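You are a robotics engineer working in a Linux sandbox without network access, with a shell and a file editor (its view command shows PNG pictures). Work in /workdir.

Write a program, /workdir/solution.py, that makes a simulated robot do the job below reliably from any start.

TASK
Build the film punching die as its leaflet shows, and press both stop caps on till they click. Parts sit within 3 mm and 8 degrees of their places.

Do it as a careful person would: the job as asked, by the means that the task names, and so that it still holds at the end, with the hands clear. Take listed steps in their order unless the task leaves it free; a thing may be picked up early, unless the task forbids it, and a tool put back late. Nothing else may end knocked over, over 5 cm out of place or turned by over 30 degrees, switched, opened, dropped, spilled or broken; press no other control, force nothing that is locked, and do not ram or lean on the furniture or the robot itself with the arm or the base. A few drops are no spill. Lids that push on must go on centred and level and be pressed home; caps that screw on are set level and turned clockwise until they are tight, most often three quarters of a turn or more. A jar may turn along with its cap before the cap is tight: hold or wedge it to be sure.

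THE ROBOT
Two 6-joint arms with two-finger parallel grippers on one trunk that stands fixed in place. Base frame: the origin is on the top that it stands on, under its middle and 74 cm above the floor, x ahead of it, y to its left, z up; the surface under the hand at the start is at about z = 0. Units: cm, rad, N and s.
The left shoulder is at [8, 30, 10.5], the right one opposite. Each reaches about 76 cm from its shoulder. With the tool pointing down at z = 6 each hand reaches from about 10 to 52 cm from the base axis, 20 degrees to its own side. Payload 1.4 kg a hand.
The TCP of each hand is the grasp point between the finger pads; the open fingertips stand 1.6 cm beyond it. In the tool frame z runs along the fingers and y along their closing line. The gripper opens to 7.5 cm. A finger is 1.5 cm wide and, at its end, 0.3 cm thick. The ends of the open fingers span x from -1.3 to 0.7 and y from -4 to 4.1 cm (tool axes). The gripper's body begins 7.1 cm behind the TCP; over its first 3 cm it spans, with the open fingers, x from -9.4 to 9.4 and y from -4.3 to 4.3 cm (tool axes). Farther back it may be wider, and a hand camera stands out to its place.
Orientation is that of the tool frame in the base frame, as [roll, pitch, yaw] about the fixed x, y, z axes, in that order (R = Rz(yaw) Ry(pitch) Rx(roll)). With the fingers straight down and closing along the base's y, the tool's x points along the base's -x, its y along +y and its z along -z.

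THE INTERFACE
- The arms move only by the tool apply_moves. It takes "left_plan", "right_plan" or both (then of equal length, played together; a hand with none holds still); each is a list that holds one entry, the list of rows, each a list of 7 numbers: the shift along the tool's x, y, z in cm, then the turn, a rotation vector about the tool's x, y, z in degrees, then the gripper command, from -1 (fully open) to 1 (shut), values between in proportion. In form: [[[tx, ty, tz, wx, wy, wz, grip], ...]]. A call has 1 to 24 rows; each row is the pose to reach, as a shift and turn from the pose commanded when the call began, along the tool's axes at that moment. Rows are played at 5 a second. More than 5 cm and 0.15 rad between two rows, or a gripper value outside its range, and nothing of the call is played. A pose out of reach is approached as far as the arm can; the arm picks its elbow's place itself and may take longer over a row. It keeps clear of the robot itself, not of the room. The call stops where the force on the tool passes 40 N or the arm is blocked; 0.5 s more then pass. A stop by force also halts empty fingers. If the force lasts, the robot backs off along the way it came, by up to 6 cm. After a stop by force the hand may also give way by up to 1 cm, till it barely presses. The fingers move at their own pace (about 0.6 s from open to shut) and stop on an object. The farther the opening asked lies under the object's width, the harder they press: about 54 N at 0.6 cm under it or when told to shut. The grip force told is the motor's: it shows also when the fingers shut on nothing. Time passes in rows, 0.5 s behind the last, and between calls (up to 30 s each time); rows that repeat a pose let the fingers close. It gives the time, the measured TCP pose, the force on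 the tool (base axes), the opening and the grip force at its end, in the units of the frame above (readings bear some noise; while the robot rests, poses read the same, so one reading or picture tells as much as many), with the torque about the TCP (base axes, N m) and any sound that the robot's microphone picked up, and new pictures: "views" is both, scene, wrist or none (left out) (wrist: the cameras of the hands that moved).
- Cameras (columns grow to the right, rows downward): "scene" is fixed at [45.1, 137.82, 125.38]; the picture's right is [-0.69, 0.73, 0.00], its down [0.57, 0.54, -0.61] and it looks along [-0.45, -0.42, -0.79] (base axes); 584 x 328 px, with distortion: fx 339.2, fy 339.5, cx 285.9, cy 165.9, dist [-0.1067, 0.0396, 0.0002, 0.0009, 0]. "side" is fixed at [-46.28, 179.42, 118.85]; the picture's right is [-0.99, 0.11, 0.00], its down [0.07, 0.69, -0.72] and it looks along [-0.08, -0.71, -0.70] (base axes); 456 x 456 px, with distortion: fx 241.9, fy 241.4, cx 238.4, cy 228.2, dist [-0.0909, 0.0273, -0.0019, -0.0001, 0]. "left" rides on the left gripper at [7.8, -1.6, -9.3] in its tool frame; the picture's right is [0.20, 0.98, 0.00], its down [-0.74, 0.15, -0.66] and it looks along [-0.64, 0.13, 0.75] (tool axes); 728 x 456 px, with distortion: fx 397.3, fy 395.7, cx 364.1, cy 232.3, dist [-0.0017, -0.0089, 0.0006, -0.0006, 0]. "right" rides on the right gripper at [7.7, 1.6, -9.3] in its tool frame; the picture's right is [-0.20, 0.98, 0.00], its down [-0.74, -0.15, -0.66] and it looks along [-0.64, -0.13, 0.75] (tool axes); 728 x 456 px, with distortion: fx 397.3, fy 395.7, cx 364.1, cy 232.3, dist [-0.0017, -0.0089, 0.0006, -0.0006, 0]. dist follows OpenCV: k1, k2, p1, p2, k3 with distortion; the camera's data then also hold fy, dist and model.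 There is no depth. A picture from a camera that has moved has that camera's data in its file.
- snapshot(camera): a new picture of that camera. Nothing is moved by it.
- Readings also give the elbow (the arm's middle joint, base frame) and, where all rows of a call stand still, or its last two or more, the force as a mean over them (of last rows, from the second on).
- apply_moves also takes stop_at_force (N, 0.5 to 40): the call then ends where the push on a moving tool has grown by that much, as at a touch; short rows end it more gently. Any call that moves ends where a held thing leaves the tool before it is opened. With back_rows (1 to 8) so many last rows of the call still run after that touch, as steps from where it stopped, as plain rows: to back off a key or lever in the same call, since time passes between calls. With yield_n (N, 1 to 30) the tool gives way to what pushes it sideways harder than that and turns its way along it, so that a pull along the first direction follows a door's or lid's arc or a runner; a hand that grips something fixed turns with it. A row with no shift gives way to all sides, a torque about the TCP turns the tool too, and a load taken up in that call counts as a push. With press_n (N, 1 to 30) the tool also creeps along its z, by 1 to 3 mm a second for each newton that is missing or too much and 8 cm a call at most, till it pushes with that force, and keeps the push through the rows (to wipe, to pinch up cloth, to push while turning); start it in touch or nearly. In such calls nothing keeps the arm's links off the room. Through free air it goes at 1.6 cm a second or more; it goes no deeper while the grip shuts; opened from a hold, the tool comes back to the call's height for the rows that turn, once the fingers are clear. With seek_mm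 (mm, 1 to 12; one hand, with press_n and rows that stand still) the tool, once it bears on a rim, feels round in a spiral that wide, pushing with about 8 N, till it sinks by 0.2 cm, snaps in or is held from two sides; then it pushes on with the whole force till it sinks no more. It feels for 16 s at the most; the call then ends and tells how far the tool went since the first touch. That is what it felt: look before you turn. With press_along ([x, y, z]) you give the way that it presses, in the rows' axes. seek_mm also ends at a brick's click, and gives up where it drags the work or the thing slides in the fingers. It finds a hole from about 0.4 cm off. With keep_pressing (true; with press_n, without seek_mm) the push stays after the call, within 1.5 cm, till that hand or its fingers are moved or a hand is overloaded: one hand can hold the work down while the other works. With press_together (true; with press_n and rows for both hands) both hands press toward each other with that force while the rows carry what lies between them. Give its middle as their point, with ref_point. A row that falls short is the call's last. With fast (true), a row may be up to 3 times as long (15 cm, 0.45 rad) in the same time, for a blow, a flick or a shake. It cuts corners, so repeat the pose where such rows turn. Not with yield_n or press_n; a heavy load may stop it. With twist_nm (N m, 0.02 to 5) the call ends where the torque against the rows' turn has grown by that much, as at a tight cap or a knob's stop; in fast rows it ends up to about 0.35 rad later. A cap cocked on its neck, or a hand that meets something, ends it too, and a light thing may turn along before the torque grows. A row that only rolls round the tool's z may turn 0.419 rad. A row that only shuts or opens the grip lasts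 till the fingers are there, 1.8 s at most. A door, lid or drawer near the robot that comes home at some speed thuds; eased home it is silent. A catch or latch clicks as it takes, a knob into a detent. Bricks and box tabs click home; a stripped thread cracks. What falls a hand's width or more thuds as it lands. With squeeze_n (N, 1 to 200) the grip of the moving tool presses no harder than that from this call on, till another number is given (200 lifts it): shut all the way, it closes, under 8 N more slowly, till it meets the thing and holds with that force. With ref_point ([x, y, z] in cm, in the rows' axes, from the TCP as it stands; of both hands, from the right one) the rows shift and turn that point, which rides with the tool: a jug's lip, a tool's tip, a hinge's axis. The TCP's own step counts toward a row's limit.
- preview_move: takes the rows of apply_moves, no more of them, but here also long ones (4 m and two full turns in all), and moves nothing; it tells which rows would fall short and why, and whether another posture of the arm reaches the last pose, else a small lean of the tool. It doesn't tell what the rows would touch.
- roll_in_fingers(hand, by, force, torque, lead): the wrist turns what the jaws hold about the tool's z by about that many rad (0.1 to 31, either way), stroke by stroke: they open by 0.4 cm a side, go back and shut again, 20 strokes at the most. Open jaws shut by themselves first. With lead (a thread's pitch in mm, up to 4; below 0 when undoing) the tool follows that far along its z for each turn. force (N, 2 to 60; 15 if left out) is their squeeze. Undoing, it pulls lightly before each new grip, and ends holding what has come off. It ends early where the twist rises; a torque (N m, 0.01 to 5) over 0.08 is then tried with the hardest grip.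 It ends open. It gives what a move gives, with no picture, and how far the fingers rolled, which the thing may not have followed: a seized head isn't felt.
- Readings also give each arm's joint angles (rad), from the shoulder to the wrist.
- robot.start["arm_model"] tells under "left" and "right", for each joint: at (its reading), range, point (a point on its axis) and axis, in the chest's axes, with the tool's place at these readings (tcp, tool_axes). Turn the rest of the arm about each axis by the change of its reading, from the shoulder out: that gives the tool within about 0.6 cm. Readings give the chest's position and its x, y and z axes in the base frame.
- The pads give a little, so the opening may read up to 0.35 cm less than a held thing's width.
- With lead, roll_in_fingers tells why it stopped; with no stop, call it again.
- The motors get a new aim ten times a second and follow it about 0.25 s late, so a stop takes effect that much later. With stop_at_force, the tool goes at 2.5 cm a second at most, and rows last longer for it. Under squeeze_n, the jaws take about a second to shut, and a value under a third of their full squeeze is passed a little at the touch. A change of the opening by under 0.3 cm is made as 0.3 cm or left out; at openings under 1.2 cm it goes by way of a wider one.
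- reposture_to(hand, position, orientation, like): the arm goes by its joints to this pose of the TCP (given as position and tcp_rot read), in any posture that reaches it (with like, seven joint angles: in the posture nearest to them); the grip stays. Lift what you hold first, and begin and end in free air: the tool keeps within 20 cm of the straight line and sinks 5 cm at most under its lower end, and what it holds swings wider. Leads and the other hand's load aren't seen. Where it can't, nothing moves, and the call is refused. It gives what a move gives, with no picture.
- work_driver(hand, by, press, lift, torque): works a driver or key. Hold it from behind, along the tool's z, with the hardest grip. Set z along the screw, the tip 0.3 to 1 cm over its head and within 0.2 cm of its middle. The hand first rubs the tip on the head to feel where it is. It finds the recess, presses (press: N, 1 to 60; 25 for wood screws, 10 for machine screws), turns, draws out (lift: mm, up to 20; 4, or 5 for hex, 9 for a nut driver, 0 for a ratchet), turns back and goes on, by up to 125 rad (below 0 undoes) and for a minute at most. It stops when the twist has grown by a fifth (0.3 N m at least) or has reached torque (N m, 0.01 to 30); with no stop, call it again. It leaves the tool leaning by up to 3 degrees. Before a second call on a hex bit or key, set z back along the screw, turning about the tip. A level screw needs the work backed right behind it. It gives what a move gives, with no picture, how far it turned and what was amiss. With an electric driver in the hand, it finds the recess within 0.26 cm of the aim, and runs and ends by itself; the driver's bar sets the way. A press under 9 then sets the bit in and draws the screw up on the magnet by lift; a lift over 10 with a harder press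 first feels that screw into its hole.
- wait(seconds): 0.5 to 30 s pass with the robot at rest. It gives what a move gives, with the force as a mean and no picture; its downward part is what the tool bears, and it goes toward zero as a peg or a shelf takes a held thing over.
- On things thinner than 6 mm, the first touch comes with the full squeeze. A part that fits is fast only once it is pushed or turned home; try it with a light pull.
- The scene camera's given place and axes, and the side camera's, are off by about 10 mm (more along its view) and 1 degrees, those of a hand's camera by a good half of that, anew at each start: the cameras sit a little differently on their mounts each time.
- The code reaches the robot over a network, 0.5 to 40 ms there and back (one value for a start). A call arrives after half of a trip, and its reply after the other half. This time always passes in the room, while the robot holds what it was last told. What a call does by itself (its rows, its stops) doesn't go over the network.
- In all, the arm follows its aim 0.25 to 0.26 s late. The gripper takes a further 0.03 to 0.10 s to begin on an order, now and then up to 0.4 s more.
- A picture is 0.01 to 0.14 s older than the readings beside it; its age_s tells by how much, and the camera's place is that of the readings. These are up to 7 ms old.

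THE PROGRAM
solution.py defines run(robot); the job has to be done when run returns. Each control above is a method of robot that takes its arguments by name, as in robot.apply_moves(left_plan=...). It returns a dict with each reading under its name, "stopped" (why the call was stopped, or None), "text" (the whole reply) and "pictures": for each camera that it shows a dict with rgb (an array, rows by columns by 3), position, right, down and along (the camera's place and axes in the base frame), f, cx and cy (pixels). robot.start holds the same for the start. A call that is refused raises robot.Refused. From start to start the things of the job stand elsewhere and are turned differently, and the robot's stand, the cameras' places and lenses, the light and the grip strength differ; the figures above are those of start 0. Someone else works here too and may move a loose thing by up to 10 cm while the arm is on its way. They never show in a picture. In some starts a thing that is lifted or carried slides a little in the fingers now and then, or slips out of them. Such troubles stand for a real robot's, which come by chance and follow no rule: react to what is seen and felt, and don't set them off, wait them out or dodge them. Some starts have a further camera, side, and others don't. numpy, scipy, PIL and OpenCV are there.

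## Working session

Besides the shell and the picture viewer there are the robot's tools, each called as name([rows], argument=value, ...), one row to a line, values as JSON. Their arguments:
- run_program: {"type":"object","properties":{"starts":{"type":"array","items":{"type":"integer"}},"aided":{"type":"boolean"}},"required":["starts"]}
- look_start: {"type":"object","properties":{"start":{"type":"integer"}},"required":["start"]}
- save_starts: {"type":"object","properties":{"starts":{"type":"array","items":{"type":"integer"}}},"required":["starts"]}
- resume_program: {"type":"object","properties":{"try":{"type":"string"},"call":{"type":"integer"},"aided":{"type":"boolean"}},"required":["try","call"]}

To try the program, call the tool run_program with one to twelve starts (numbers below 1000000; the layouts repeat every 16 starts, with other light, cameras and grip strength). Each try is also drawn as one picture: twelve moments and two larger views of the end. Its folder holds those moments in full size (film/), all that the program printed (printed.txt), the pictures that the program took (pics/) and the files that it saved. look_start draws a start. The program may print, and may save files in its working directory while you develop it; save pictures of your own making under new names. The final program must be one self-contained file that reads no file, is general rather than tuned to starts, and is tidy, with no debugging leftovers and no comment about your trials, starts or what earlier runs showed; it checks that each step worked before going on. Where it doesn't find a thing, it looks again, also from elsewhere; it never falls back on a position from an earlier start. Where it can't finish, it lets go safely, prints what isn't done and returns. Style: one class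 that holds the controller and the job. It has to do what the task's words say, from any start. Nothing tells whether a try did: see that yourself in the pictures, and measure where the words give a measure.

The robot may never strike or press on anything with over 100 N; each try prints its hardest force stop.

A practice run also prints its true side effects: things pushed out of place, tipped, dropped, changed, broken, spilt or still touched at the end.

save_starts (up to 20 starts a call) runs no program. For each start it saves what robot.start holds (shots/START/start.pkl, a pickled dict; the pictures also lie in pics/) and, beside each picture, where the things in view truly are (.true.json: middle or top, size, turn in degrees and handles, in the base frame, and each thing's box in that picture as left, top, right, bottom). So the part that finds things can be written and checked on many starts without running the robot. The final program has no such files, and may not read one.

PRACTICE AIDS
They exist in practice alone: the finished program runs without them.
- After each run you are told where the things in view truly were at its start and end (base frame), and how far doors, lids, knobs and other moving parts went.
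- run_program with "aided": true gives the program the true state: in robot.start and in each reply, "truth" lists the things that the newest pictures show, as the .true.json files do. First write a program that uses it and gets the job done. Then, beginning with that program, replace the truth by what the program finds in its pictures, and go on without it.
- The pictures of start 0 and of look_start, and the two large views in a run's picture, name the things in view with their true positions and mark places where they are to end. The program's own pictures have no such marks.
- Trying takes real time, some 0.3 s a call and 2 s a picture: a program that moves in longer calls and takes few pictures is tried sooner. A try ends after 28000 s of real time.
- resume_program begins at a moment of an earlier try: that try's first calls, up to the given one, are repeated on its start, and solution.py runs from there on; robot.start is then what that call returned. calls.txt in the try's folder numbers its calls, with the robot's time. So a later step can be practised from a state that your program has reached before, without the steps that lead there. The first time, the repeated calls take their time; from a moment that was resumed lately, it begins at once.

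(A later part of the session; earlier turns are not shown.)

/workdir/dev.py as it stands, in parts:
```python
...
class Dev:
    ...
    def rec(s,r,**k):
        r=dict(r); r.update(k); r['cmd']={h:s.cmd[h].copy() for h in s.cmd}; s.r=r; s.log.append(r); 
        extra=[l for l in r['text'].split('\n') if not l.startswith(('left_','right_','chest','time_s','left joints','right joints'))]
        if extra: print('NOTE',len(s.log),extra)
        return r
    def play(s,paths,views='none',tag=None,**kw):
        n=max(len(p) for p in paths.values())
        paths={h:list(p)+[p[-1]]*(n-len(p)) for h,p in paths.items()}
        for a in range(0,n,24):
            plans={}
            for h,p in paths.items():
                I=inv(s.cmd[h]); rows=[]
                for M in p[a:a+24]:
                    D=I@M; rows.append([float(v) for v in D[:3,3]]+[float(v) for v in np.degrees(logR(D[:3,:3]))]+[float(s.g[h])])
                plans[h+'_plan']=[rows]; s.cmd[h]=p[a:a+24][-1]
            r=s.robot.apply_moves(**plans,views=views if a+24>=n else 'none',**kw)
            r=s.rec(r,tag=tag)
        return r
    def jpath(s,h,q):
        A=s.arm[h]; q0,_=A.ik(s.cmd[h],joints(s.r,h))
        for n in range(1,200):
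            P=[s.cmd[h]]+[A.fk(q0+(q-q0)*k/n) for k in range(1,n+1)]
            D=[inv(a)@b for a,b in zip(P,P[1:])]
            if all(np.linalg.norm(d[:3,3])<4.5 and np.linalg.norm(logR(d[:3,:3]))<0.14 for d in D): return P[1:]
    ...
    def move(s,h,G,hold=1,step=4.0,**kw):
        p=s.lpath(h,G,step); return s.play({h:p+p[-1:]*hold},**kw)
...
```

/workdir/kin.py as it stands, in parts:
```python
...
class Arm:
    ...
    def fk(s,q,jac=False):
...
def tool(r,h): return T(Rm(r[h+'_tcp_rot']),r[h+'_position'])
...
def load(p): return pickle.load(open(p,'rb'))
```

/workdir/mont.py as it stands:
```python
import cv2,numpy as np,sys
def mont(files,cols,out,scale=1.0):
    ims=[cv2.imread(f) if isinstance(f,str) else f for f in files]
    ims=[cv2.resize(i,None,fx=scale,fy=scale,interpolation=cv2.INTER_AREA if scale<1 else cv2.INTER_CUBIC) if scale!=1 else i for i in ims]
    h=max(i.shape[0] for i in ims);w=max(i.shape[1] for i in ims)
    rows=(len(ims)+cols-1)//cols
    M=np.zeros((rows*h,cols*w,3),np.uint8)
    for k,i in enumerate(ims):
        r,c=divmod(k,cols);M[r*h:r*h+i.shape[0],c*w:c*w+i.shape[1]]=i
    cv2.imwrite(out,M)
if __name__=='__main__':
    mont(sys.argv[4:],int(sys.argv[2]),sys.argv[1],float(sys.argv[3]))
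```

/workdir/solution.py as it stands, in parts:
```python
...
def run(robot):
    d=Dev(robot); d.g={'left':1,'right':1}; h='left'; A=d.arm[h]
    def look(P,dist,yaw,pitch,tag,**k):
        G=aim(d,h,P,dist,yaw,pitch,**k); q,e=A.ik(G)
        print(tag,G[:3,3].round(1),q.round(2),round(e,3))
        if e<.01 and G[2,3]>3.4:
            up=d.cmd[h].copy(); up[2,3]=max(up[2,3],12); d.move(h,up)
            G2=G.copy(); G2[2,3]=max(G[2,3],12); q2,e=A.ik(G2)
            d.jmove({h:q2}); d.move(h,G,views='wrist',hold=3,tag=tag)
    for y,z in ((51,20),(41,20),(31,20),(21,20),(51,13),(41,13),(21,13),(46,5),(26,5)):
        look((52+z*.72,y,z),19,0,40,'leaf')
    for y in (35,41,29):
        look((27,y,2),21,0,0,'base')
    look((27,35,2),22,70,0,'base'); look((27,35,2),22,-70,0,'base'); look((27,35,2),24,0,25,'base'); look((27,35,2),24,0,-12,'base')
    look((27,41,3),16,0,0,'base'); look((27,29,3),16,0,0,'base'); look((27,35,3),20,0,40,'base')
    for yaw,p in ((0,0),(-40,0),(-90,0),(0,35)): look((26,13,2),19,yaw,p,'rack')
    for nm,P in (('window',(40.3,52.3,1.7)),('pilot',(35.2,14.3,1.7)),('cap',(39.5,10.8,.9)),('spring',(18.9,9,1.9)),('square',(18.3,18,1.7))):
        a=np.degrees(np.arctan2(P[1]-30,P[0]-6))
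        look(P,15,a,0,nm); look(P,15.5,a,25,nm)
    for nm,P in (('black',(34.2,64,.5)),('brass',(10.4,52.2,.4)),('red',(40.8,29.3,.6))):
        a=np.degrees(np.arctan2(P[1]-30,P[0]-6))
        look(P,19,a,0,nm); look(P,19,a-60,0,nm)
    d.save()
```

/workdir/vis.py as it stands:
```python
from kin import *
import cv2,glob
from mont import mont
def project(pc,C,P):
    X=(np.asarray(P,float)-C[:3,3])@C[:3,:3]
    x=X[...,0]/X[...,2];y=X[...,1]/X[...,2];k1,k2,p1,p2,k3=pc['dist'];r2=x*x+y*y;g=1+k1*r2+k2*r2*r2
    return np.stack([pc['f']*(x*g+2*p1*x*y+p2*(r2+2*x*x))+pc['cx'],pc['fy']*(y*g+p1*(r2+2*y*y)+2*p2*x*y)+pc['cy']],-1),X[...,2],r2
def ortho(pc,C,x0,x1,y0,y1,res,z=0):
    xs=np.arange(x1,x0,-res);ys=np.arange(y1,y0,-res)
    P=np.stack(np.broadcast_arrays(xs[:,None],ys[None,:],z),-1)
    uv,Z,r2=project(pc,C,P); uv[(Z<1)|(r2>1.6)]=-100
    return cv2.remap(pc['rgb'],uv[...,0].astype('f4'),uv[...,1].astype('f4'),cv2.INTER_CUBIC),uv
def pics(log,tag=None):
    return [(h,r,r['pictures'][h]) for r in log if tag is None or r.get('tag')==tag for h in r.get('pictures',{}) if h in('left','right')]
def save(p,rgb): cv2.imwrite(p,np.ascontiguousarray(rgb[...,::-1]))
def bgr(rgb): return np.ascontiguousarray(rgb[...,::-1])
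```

run_program(starts=[0], aided=true)

```text
start 0: the program crashed; ended at 84 s after 58 calls; force stops 0; side effects: none; picture: runs/007_start0/film.png
truly, at the start (base frame, cm): black die plate middle [34.2, 64.0, 0.5], turned 168.0 degrees; brass guide plate middle [10.4, 52.2, 0.4], turned 57.0 degrees; red top plate middle [40.8, 29.3, 0.6], turned 58.0 degrees; window punch middle [40.3, 52.3, 1.7], turned 51.0 degrees; yellow die spring middle [13.7, 26.8, 1.9], turned -72.0 degrees; yellow die spring middle [18.9, 9.0, 1.9], turned 141.0 degrees; black stop cap middle [48.5, 12.4, 0.9], turned 107.0 degrees; black stop cap middle [39.5, 10.8, 0.9], turned -126.0 degrees; scrap tray middle [31.5, -39.0, 1.1], turned -90.0 degrees; black front bezel middle [28.0, -19.0, 3.8], turned -90.0 degrees; new screen middle [28.0, -19.0, 2.6], turned -90.0 degrees; display leaflet middle [58.9, -19.0, 13.3], turned -90.0 degrees; punching die leaflet middle [61.6, 36.2, 13.3], turned -88.0 degrees; cracked screen middle [25.5, 0.5, 1.6], turned -87.0 degrees
truly, at the end (base frame, cm): black die plate middle [34.2, 64.0, 0.5], turned 168.0 degrees; brass guide plate middle [10.4, 52.2, 0.4], turned 57.0 degrees; red top plate middle [40.8, 29.3, 0.6], turned 58.0 degrees; window punch middle [40.3, 52.3, 1.7], turned 51.0 degrees; pilot punch middle [35.2, 14.3, 1.7], turned -44.0 degrees; yellow die spring middle [13.7, 26.8, 1.9], turned -72.0 degrees; yellow die spring middle [18.9, 9.0, 1.9], turned 141.0 degrees; black stop cap middle [48.5, 12.4, 0.9], turned 107.0 degrees; black stop cap middle [39.5, 10.8, 0.9], turned -126.0 degrees; scrap tray middle [31.5, -39.0, 1.1], turned -90.0 degrees; black front bezel middle [28.0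, -19.0, 3.8], turned -90.0 degrees; display leaflet middle [58.9, -19.0, 13.3], turned -90.0 degrees; cracked screen middle [25.5, 0.5, 1.6], turned -87.0 degrees; punching die leaflet middle [61.6, 36.2, 13.3], turned -88.0 degrees
f [56.3 20.9 19.2] [0.21 0.52 1.01 0.93 1.7  0.16] 0.0
leaf [50.6 45.9 11.2] [-0.4   0.34  1.57  0.57  1.32 -0.32] 0.0
leaf [50.6 25.9 11.2] [0.11 0.22 1.74 0.49 1.64 0.08] 0.0
base [26.4 34.8 11.8] [-0.19 -0.08  1.92  1.29  1.57 -0.19] 0.0
base [26.4 40.8 11.8] [-0.41 -0.01  1.86  1.29  1.57 -0.41] 0.0
base [26.4 28.8 11.8] [ 0.05 -0.09  1.94  1.29  1.57  0.05] 0.0
base [26.9 33.9 12.8] [-0.35 -0.13  1.94  1.33  1.57  0.88] 0.0
base [26.4 35.9 12.8] [-0.08 -0.2   2.    1.35  1.57 -1.3 ] 0.0
base [20.  34.5 12.6] [-0.39 -0.73  2.29  1.17  1.41 -0.36] 0.0
base [27.8 34.5 14.7] [-0.15  0.16  1.62  1.54  1.6  -0.15] 0.965
base [28.4 41.2  8.3] [-0.4   0.08  1.91  1.15  1.57 -0.4 ] 0.0
base [28.4 29.2  8.3] [ 0.03 -0.    2.    1.15  1.57  0.03] 0.0
base [21.1 34.9  9.7] [-0.56 -0.96  2.55  0.94  1.22 -0.45] 0.0
NOTE 41 ["left hand out of reach, approached as far as the arm can: row 6 (row 6: the arm would meet the robot's body; short by 1.4 cm and 0.14 rad)"]
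NOTE 42 ["left hand out of reach, approached as far as the arm can: row 1 (row 1: the arm would meet the robot's body; short by 2.4 cm and 0.0 rad)"]
rack [26.2 12.9 10. ] [0.61 0.11 1.81 1.22 1.57 0.61] 0.001
rack [26.1 12.8 10. ] [0.71 0.14 1.77 1.23 1.57 0.01] 0.0
rack [25.9 12.8 10. ] [ 0.82  0.09  1.83  1.22  1.57 -0.75] 0.0
rack [21.5 12.9  8.7] [ 1.06 -0.38  2.32  0.87  2.09  0.97] 0.0
window [41.6 53.5  6.1] [-0.58  0.86  0.86  1.42  1.57 -0.01] 0.0
NOTE 56 ['left hand out of reach, approached as far as the arm can: row 10 (row 10: joint 4 at its end (1 is at the shoulder); short by 2.3 cm and 0.017 rad)']
window [39.7 52.2  6.7] [-0.58  0.29  1.74  0.68  1.57 -0.01] 0.0
NOTE 58 ['left hand out of reach, approached as far as the arm can: row 1 (row 1: joint 4 at its end (1 is at the shoulder); short by 2.2 cm and 0.0 rad)']
Traceback (most recent call last):
  File "solution.py", line 25, in run
    look(P,15,a,0,nm); look(P,15.5,a,25,nm)
                       ~~~~^^^^^^^^^^^^^^^^
  File "solution.py", line 15, in look
    d.jmove({h:q2}); d.move(h,G,views='wrist',hold=3,tag=tag)
    ~~~~~~~^^^^^^^^
  File "/workdir/dev.py", line 39, in jmove
    return s.play({h:p+p[-1:]*hold for h,p in P.items()},**kw)
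                       ~^^^^^
TypeError: 'NoneType' object is not subscriptable
```

```bash
cd /workdir; python3 - <<'E'
s=open('dev.py').read()
s=s.replace("""            r=s.rec(r,tag=tag)
""","""            if r['stopped'] or 'out of reach' in r['text']:
                for h in paths: s.cmd[h]=tool(r,h)
                return s.rec(r,tag=tag)
            r=s.rec(r,tag=tag)
""")
s=s.replace("P=[s.cmd[h]]+[A.fk(q0+(q-q0)*k/n) for k in range(1,n+1)]","P=[s.cmd[h]]+[A.fk(q0+(q-q0)*k/n) for k in range(1,n+1)]")
open('dev.py','w').write(s)
s=open('solution.py').read()
s=s.replace("up=d.cmd[h].copy(); up[2,3]=max(up[2,3],12); d.move(h,up)","up=d.cmd[h].copy(); up[2,3]=max(up[2,3],9); d.move(h,up)").replace("G2[2,3]=max(G[2,3],12)","G2[2,3]=max(G[2,3],9)")
s=s.replace("print(tag,G[:3,3].round(1),q.round(2),round(e,3))","")
s=s.replace("(26,13,2)","(26,20,2)").replace("(18.3,18,1.7)","(18.4,18.5,1.7)").replace("look((27,35,3),20,0,40,'base')","look((27,35,3),19,0,30,'base')").replace("(0,35)):","(0,25)):")
s=s.replace("(27,35,2)","(27,39,2)").replace("for y in (35,41,29)","for y in (39,45,33)").replace("(27,41,3)","(27,45,3)").replace("(27,29,3)","(27,33,3)").replace("(27,35,3)","(27,39,3)")
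open('solution.py','w').write(s)
E
```

```text
(no output)
```

run_program(starts=[0], aided=true)

```text
start 0: the program ran to its end; ended at 145 s after 99 calls; force stops 1, the hardest at 48 N; side effects: none; picture: runs/008_start0/film.png
truly, at the start (base frame, cm): black die plate middle [34.2, 64.0, 0.5], turned 168.0 degrees; brass guide plate middle [10.4, 52.2, 0.4], turned 57.0 degrees; red top plate middle [40.8, 29.3, 0.6], turned 58.0 degrees; window punch middle [40.3, 52.3, 1.7], turned 51.0 degrees; yellow die spring middle [13.7, 26.8, 1.9], turned -72.0 degrees; yellow die spring middle [18.9, 9.0, 1.9], turned 141.0 degrees; black stop cap middle [48.5, 12.4, 0.9], turned 107.0 degrees; black stop cap middle [39.5, 10.8, 0.9], turned -126.0 degrees; scrap tray middle [31.5, -39.0, 1.1], turned -90.0 degrees; black front bezel middle [28.0, -19.0, 3.8], turned -90.0 degrees; new screen middle [28.0, -19.0, 2.6], turned -90.0 degrees; display leaflet middle [58.9, -19.0, 13.3], turned -90.0 degrees; punching die leaflet middle [61.6, 36.2, 13.3], turned -88.0 degrees; cracked screen middle [25.5, 0.5, 1.6], turned -87.0 degrees
truly, at the end (base frame, cm): black die plate middle [34.2, 64.0, 0.5], turned 168.0 degrees; brass guide plate middle [10.4, 52.2, 0.4], turned 57.0 degrees; red top plate middle [40.8, 29.3, 0.6], turned 58.0 degrees; window punch middle [46.2, 52.2, 1.7], turned 49.0 degrees; pilot punch middle [35.2, 14.3, 1.7], turned -44.0 degrees; yellow die spring middle [13.7, 26.8, 1.9], turned -72.0 degrees; yellow die spring middle [18.9, 9.0, 1.9], turned 141.0 degrees; black stop cap middle [39.5, 10.8, 0.9], turned -126.0 degrees; scrap tray middle [31.5, -39.0, 1.1], turned -90.0 degrees; black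 front bezel middle [28.0, -19.0, 3.8], turned -90.0 degrees; new screen middle [28.0, -19.0, 2.6], turned -90.0 degrees; punching die leaflet middle [61.6, 36.2, 13.3], turned -88.0 degrees; display leaflet middle [58.9, -19.0, 13.3], turned -90.0 degrees; cracked screen middle [25.5, 0.5, 1.6], turned -87.0 degrees
NOTE 83 ["left hand out of reach, approached as far as the arm can: row 4 (row 4: the arm would meet the robot's body; short by 0.4 cm and 0.105 rad)"]
NOTE 84 ["left hand out of reach, approached as far as the arm can: row 1 (row 1: the arm would meet the robot's body; short by 2.7 cm and 0.122 rad)"]
NOTE 95 ['stops so far: 1, the hardest at 48 N', 'stopped in row 10 (left hand): the force on the tool passed its limit at 48 N (the readings are from after the stop); the commanded pose is now the measured one']
NOTE 96 ['stops so far: 1, the hardest at 48 N']
NOTE 97 ['stops so far: 1, the hardest at 48 N']
NOTE 98 ['stops so far: 1, the hardest at 48 N']
NOTE 99 ['stops so far: 1, the hardest at 48 N']
```

```bash
cd /workdir; python3 - <<'E'
from vis import *
D=load('runs/008_start0/log.pkl')
P=pics(D['log']); print([r['tag'] for h,r,pc in P])
mont([bgr(pc['rgb'][:250][::-1,::-1]) for h,r,pc in pics(D['log'],'leaf')],2,'v/a.png',1.3)
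mont([bgr(pc['rgb'][:300][::-1,::-1]) for h,r,pc in pics(D['log'],'base')],2,'v/b.png',1.3)
E
```

```text
['leaf', 'leaf', 'leaf', 'leaf', 'leaf', 'base', 'base', 'base', 'base', 'base', 'base', 'base', 'base', 'base', 'rack', 'rack', 'rack', 'rack', 'window', 'window', 'pilot', 'pilot', 'cap', 'cap', 'spring', 'spring', 'square', 'square', 'black', 'brass', 'brass', 'red', 'red']
```

View /workdir/v/a.png

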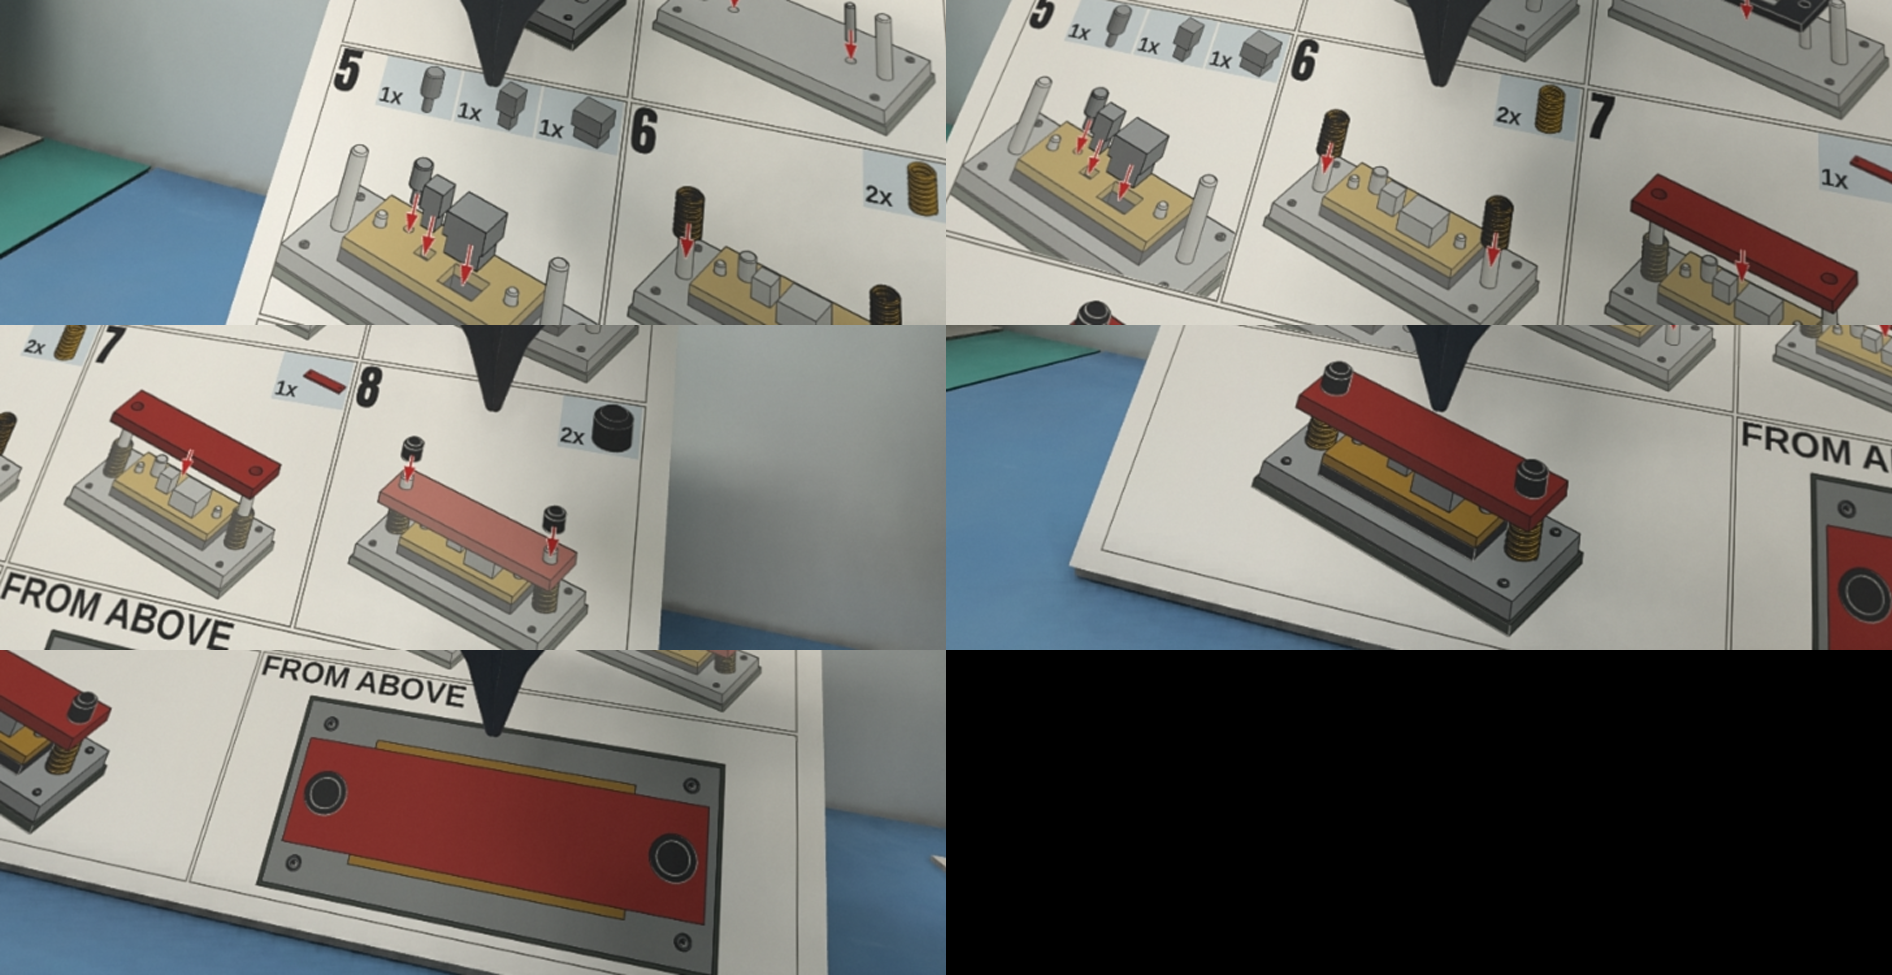

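View /workdir/v/b.png

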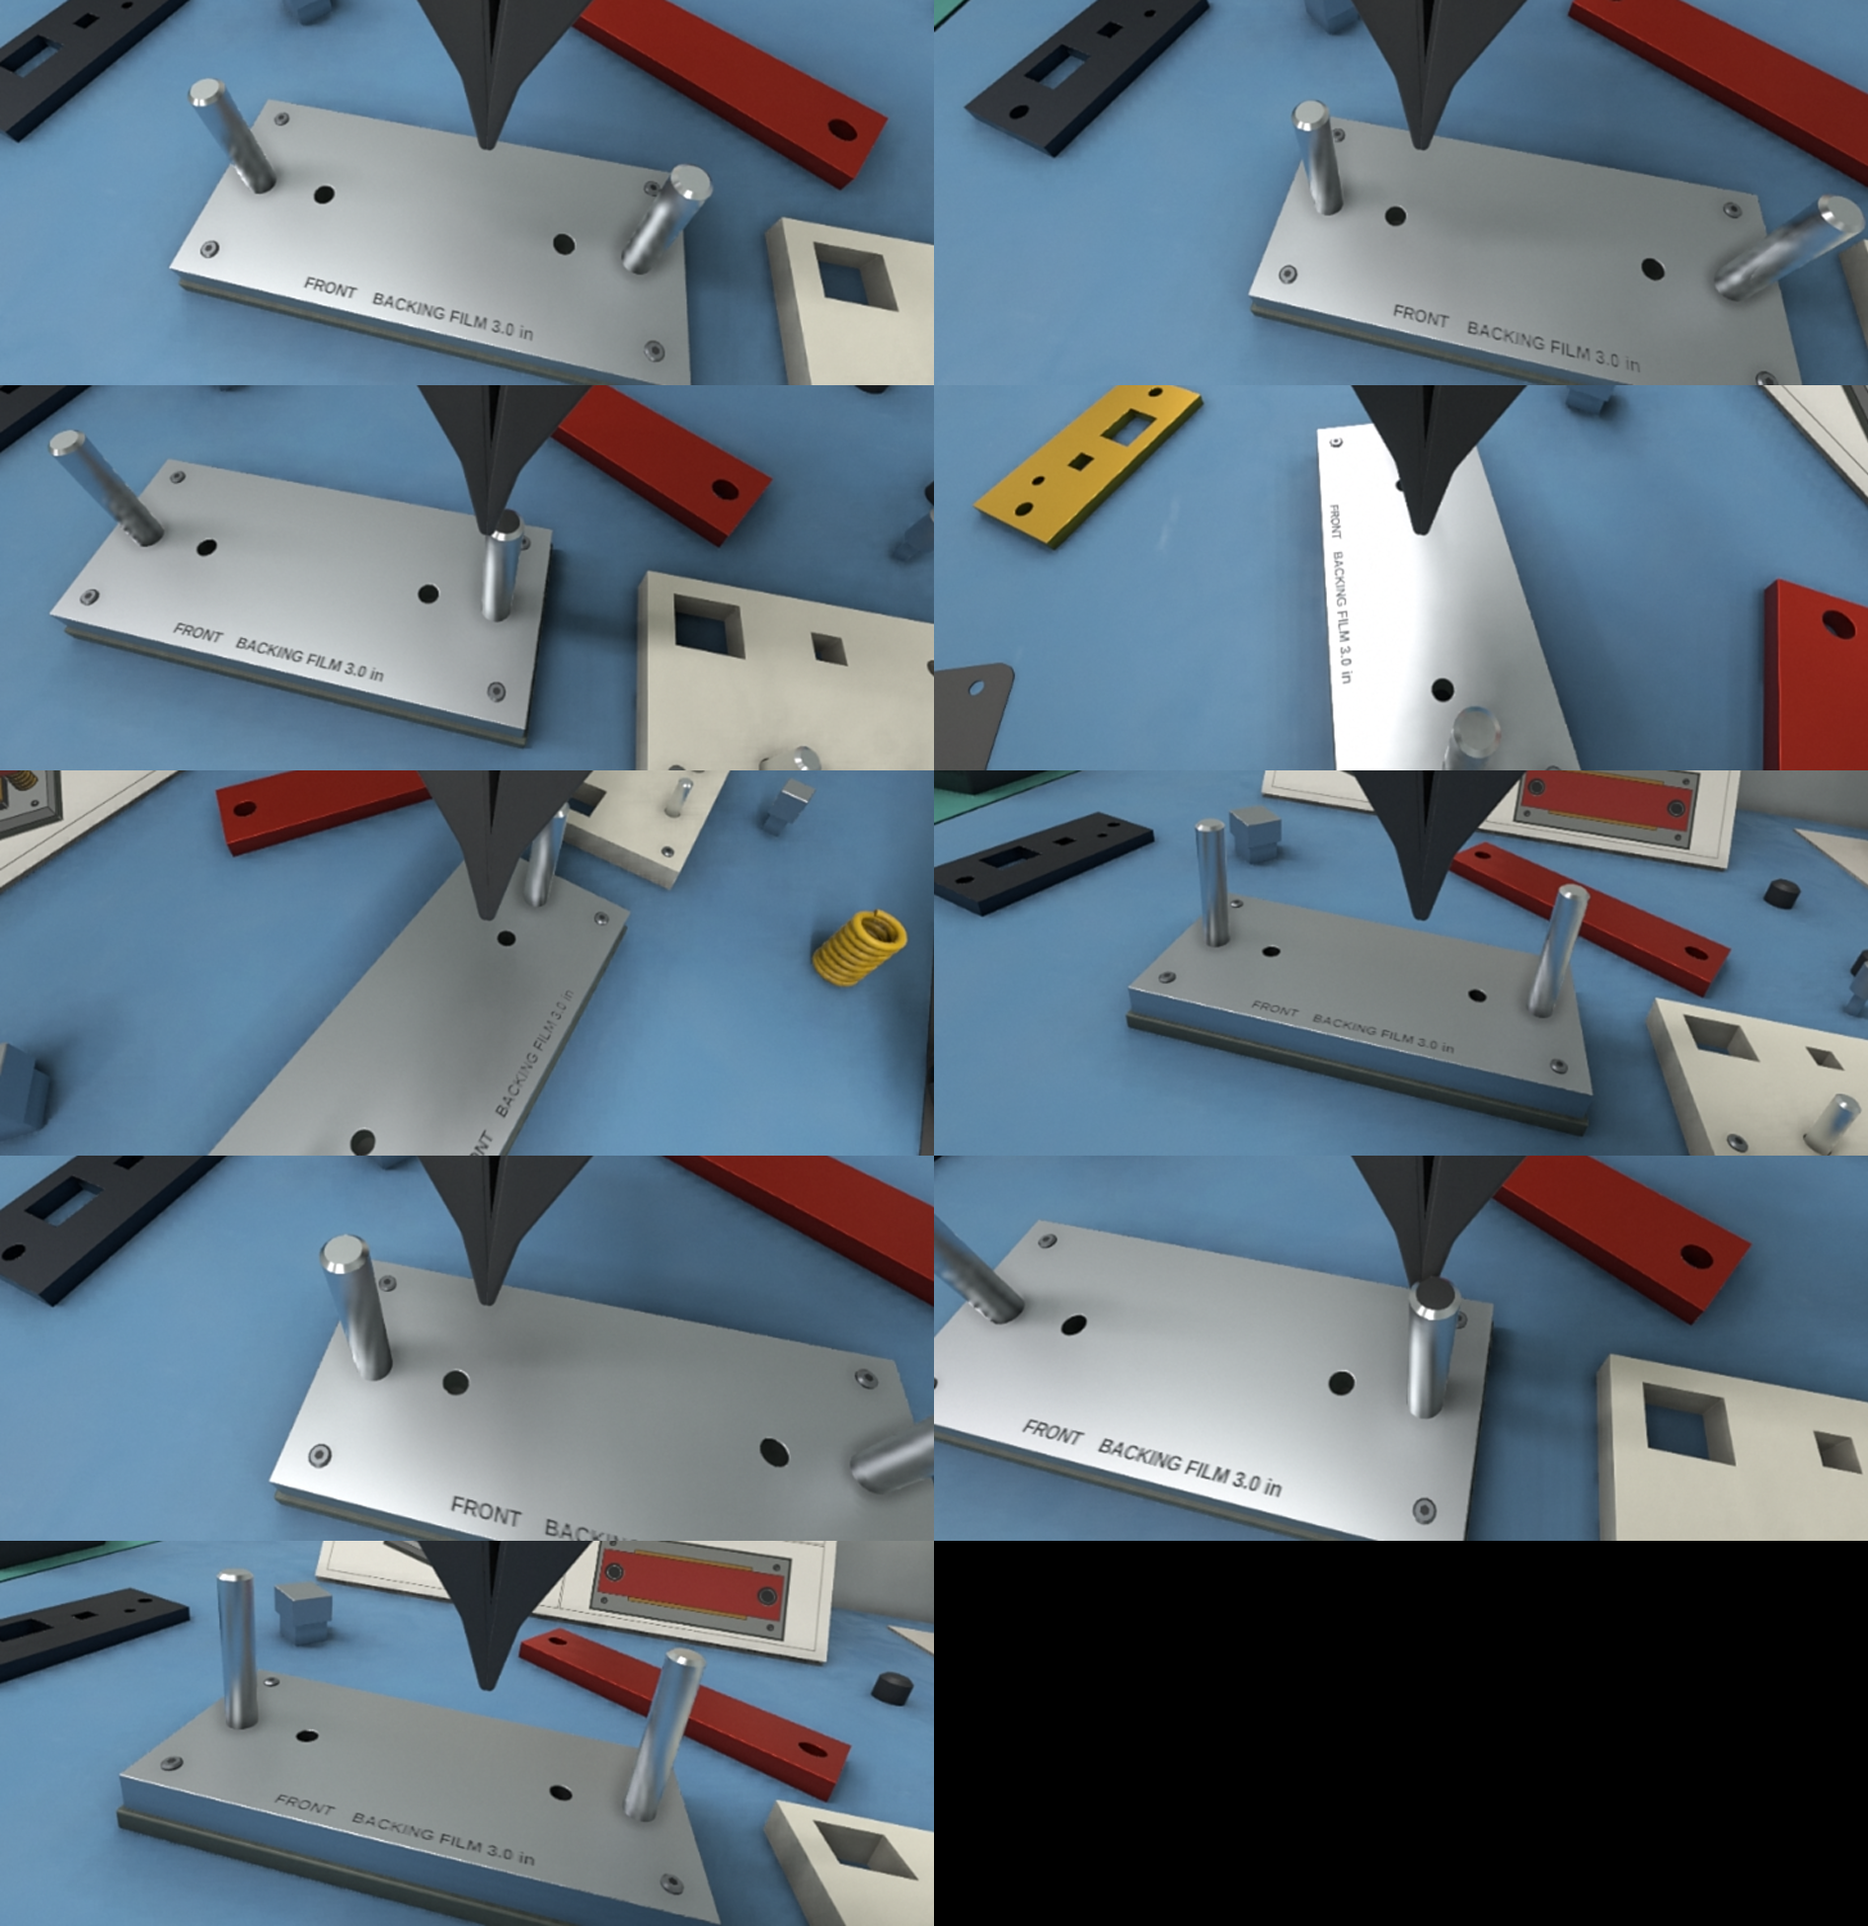

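```bash
cd /workdir; python3 - <<'E'
from vis import *
D=load('runs/008_start0/log.pkl')
L=[]
for t in ('window','pilot','square','cap','spring'):
    for h,r,pc in pics(D['log'],t):
        L.append(cv2.resize(bgr(pc['rgb'][20:200,274:454][::-1,::-1]),None,fx=2,fy=2,interpolation=cv2.INTER_CUBIC))
mont(L,5,'v/a.png',1)
mont([bgr(pc['rgb'][:260][::-1,::-1]) for t in('rack','black','brass','red') for h,r,pc in pics(D['log'],t)],2,'v/b.png',1.2)
E
```

```text
(no output)
```

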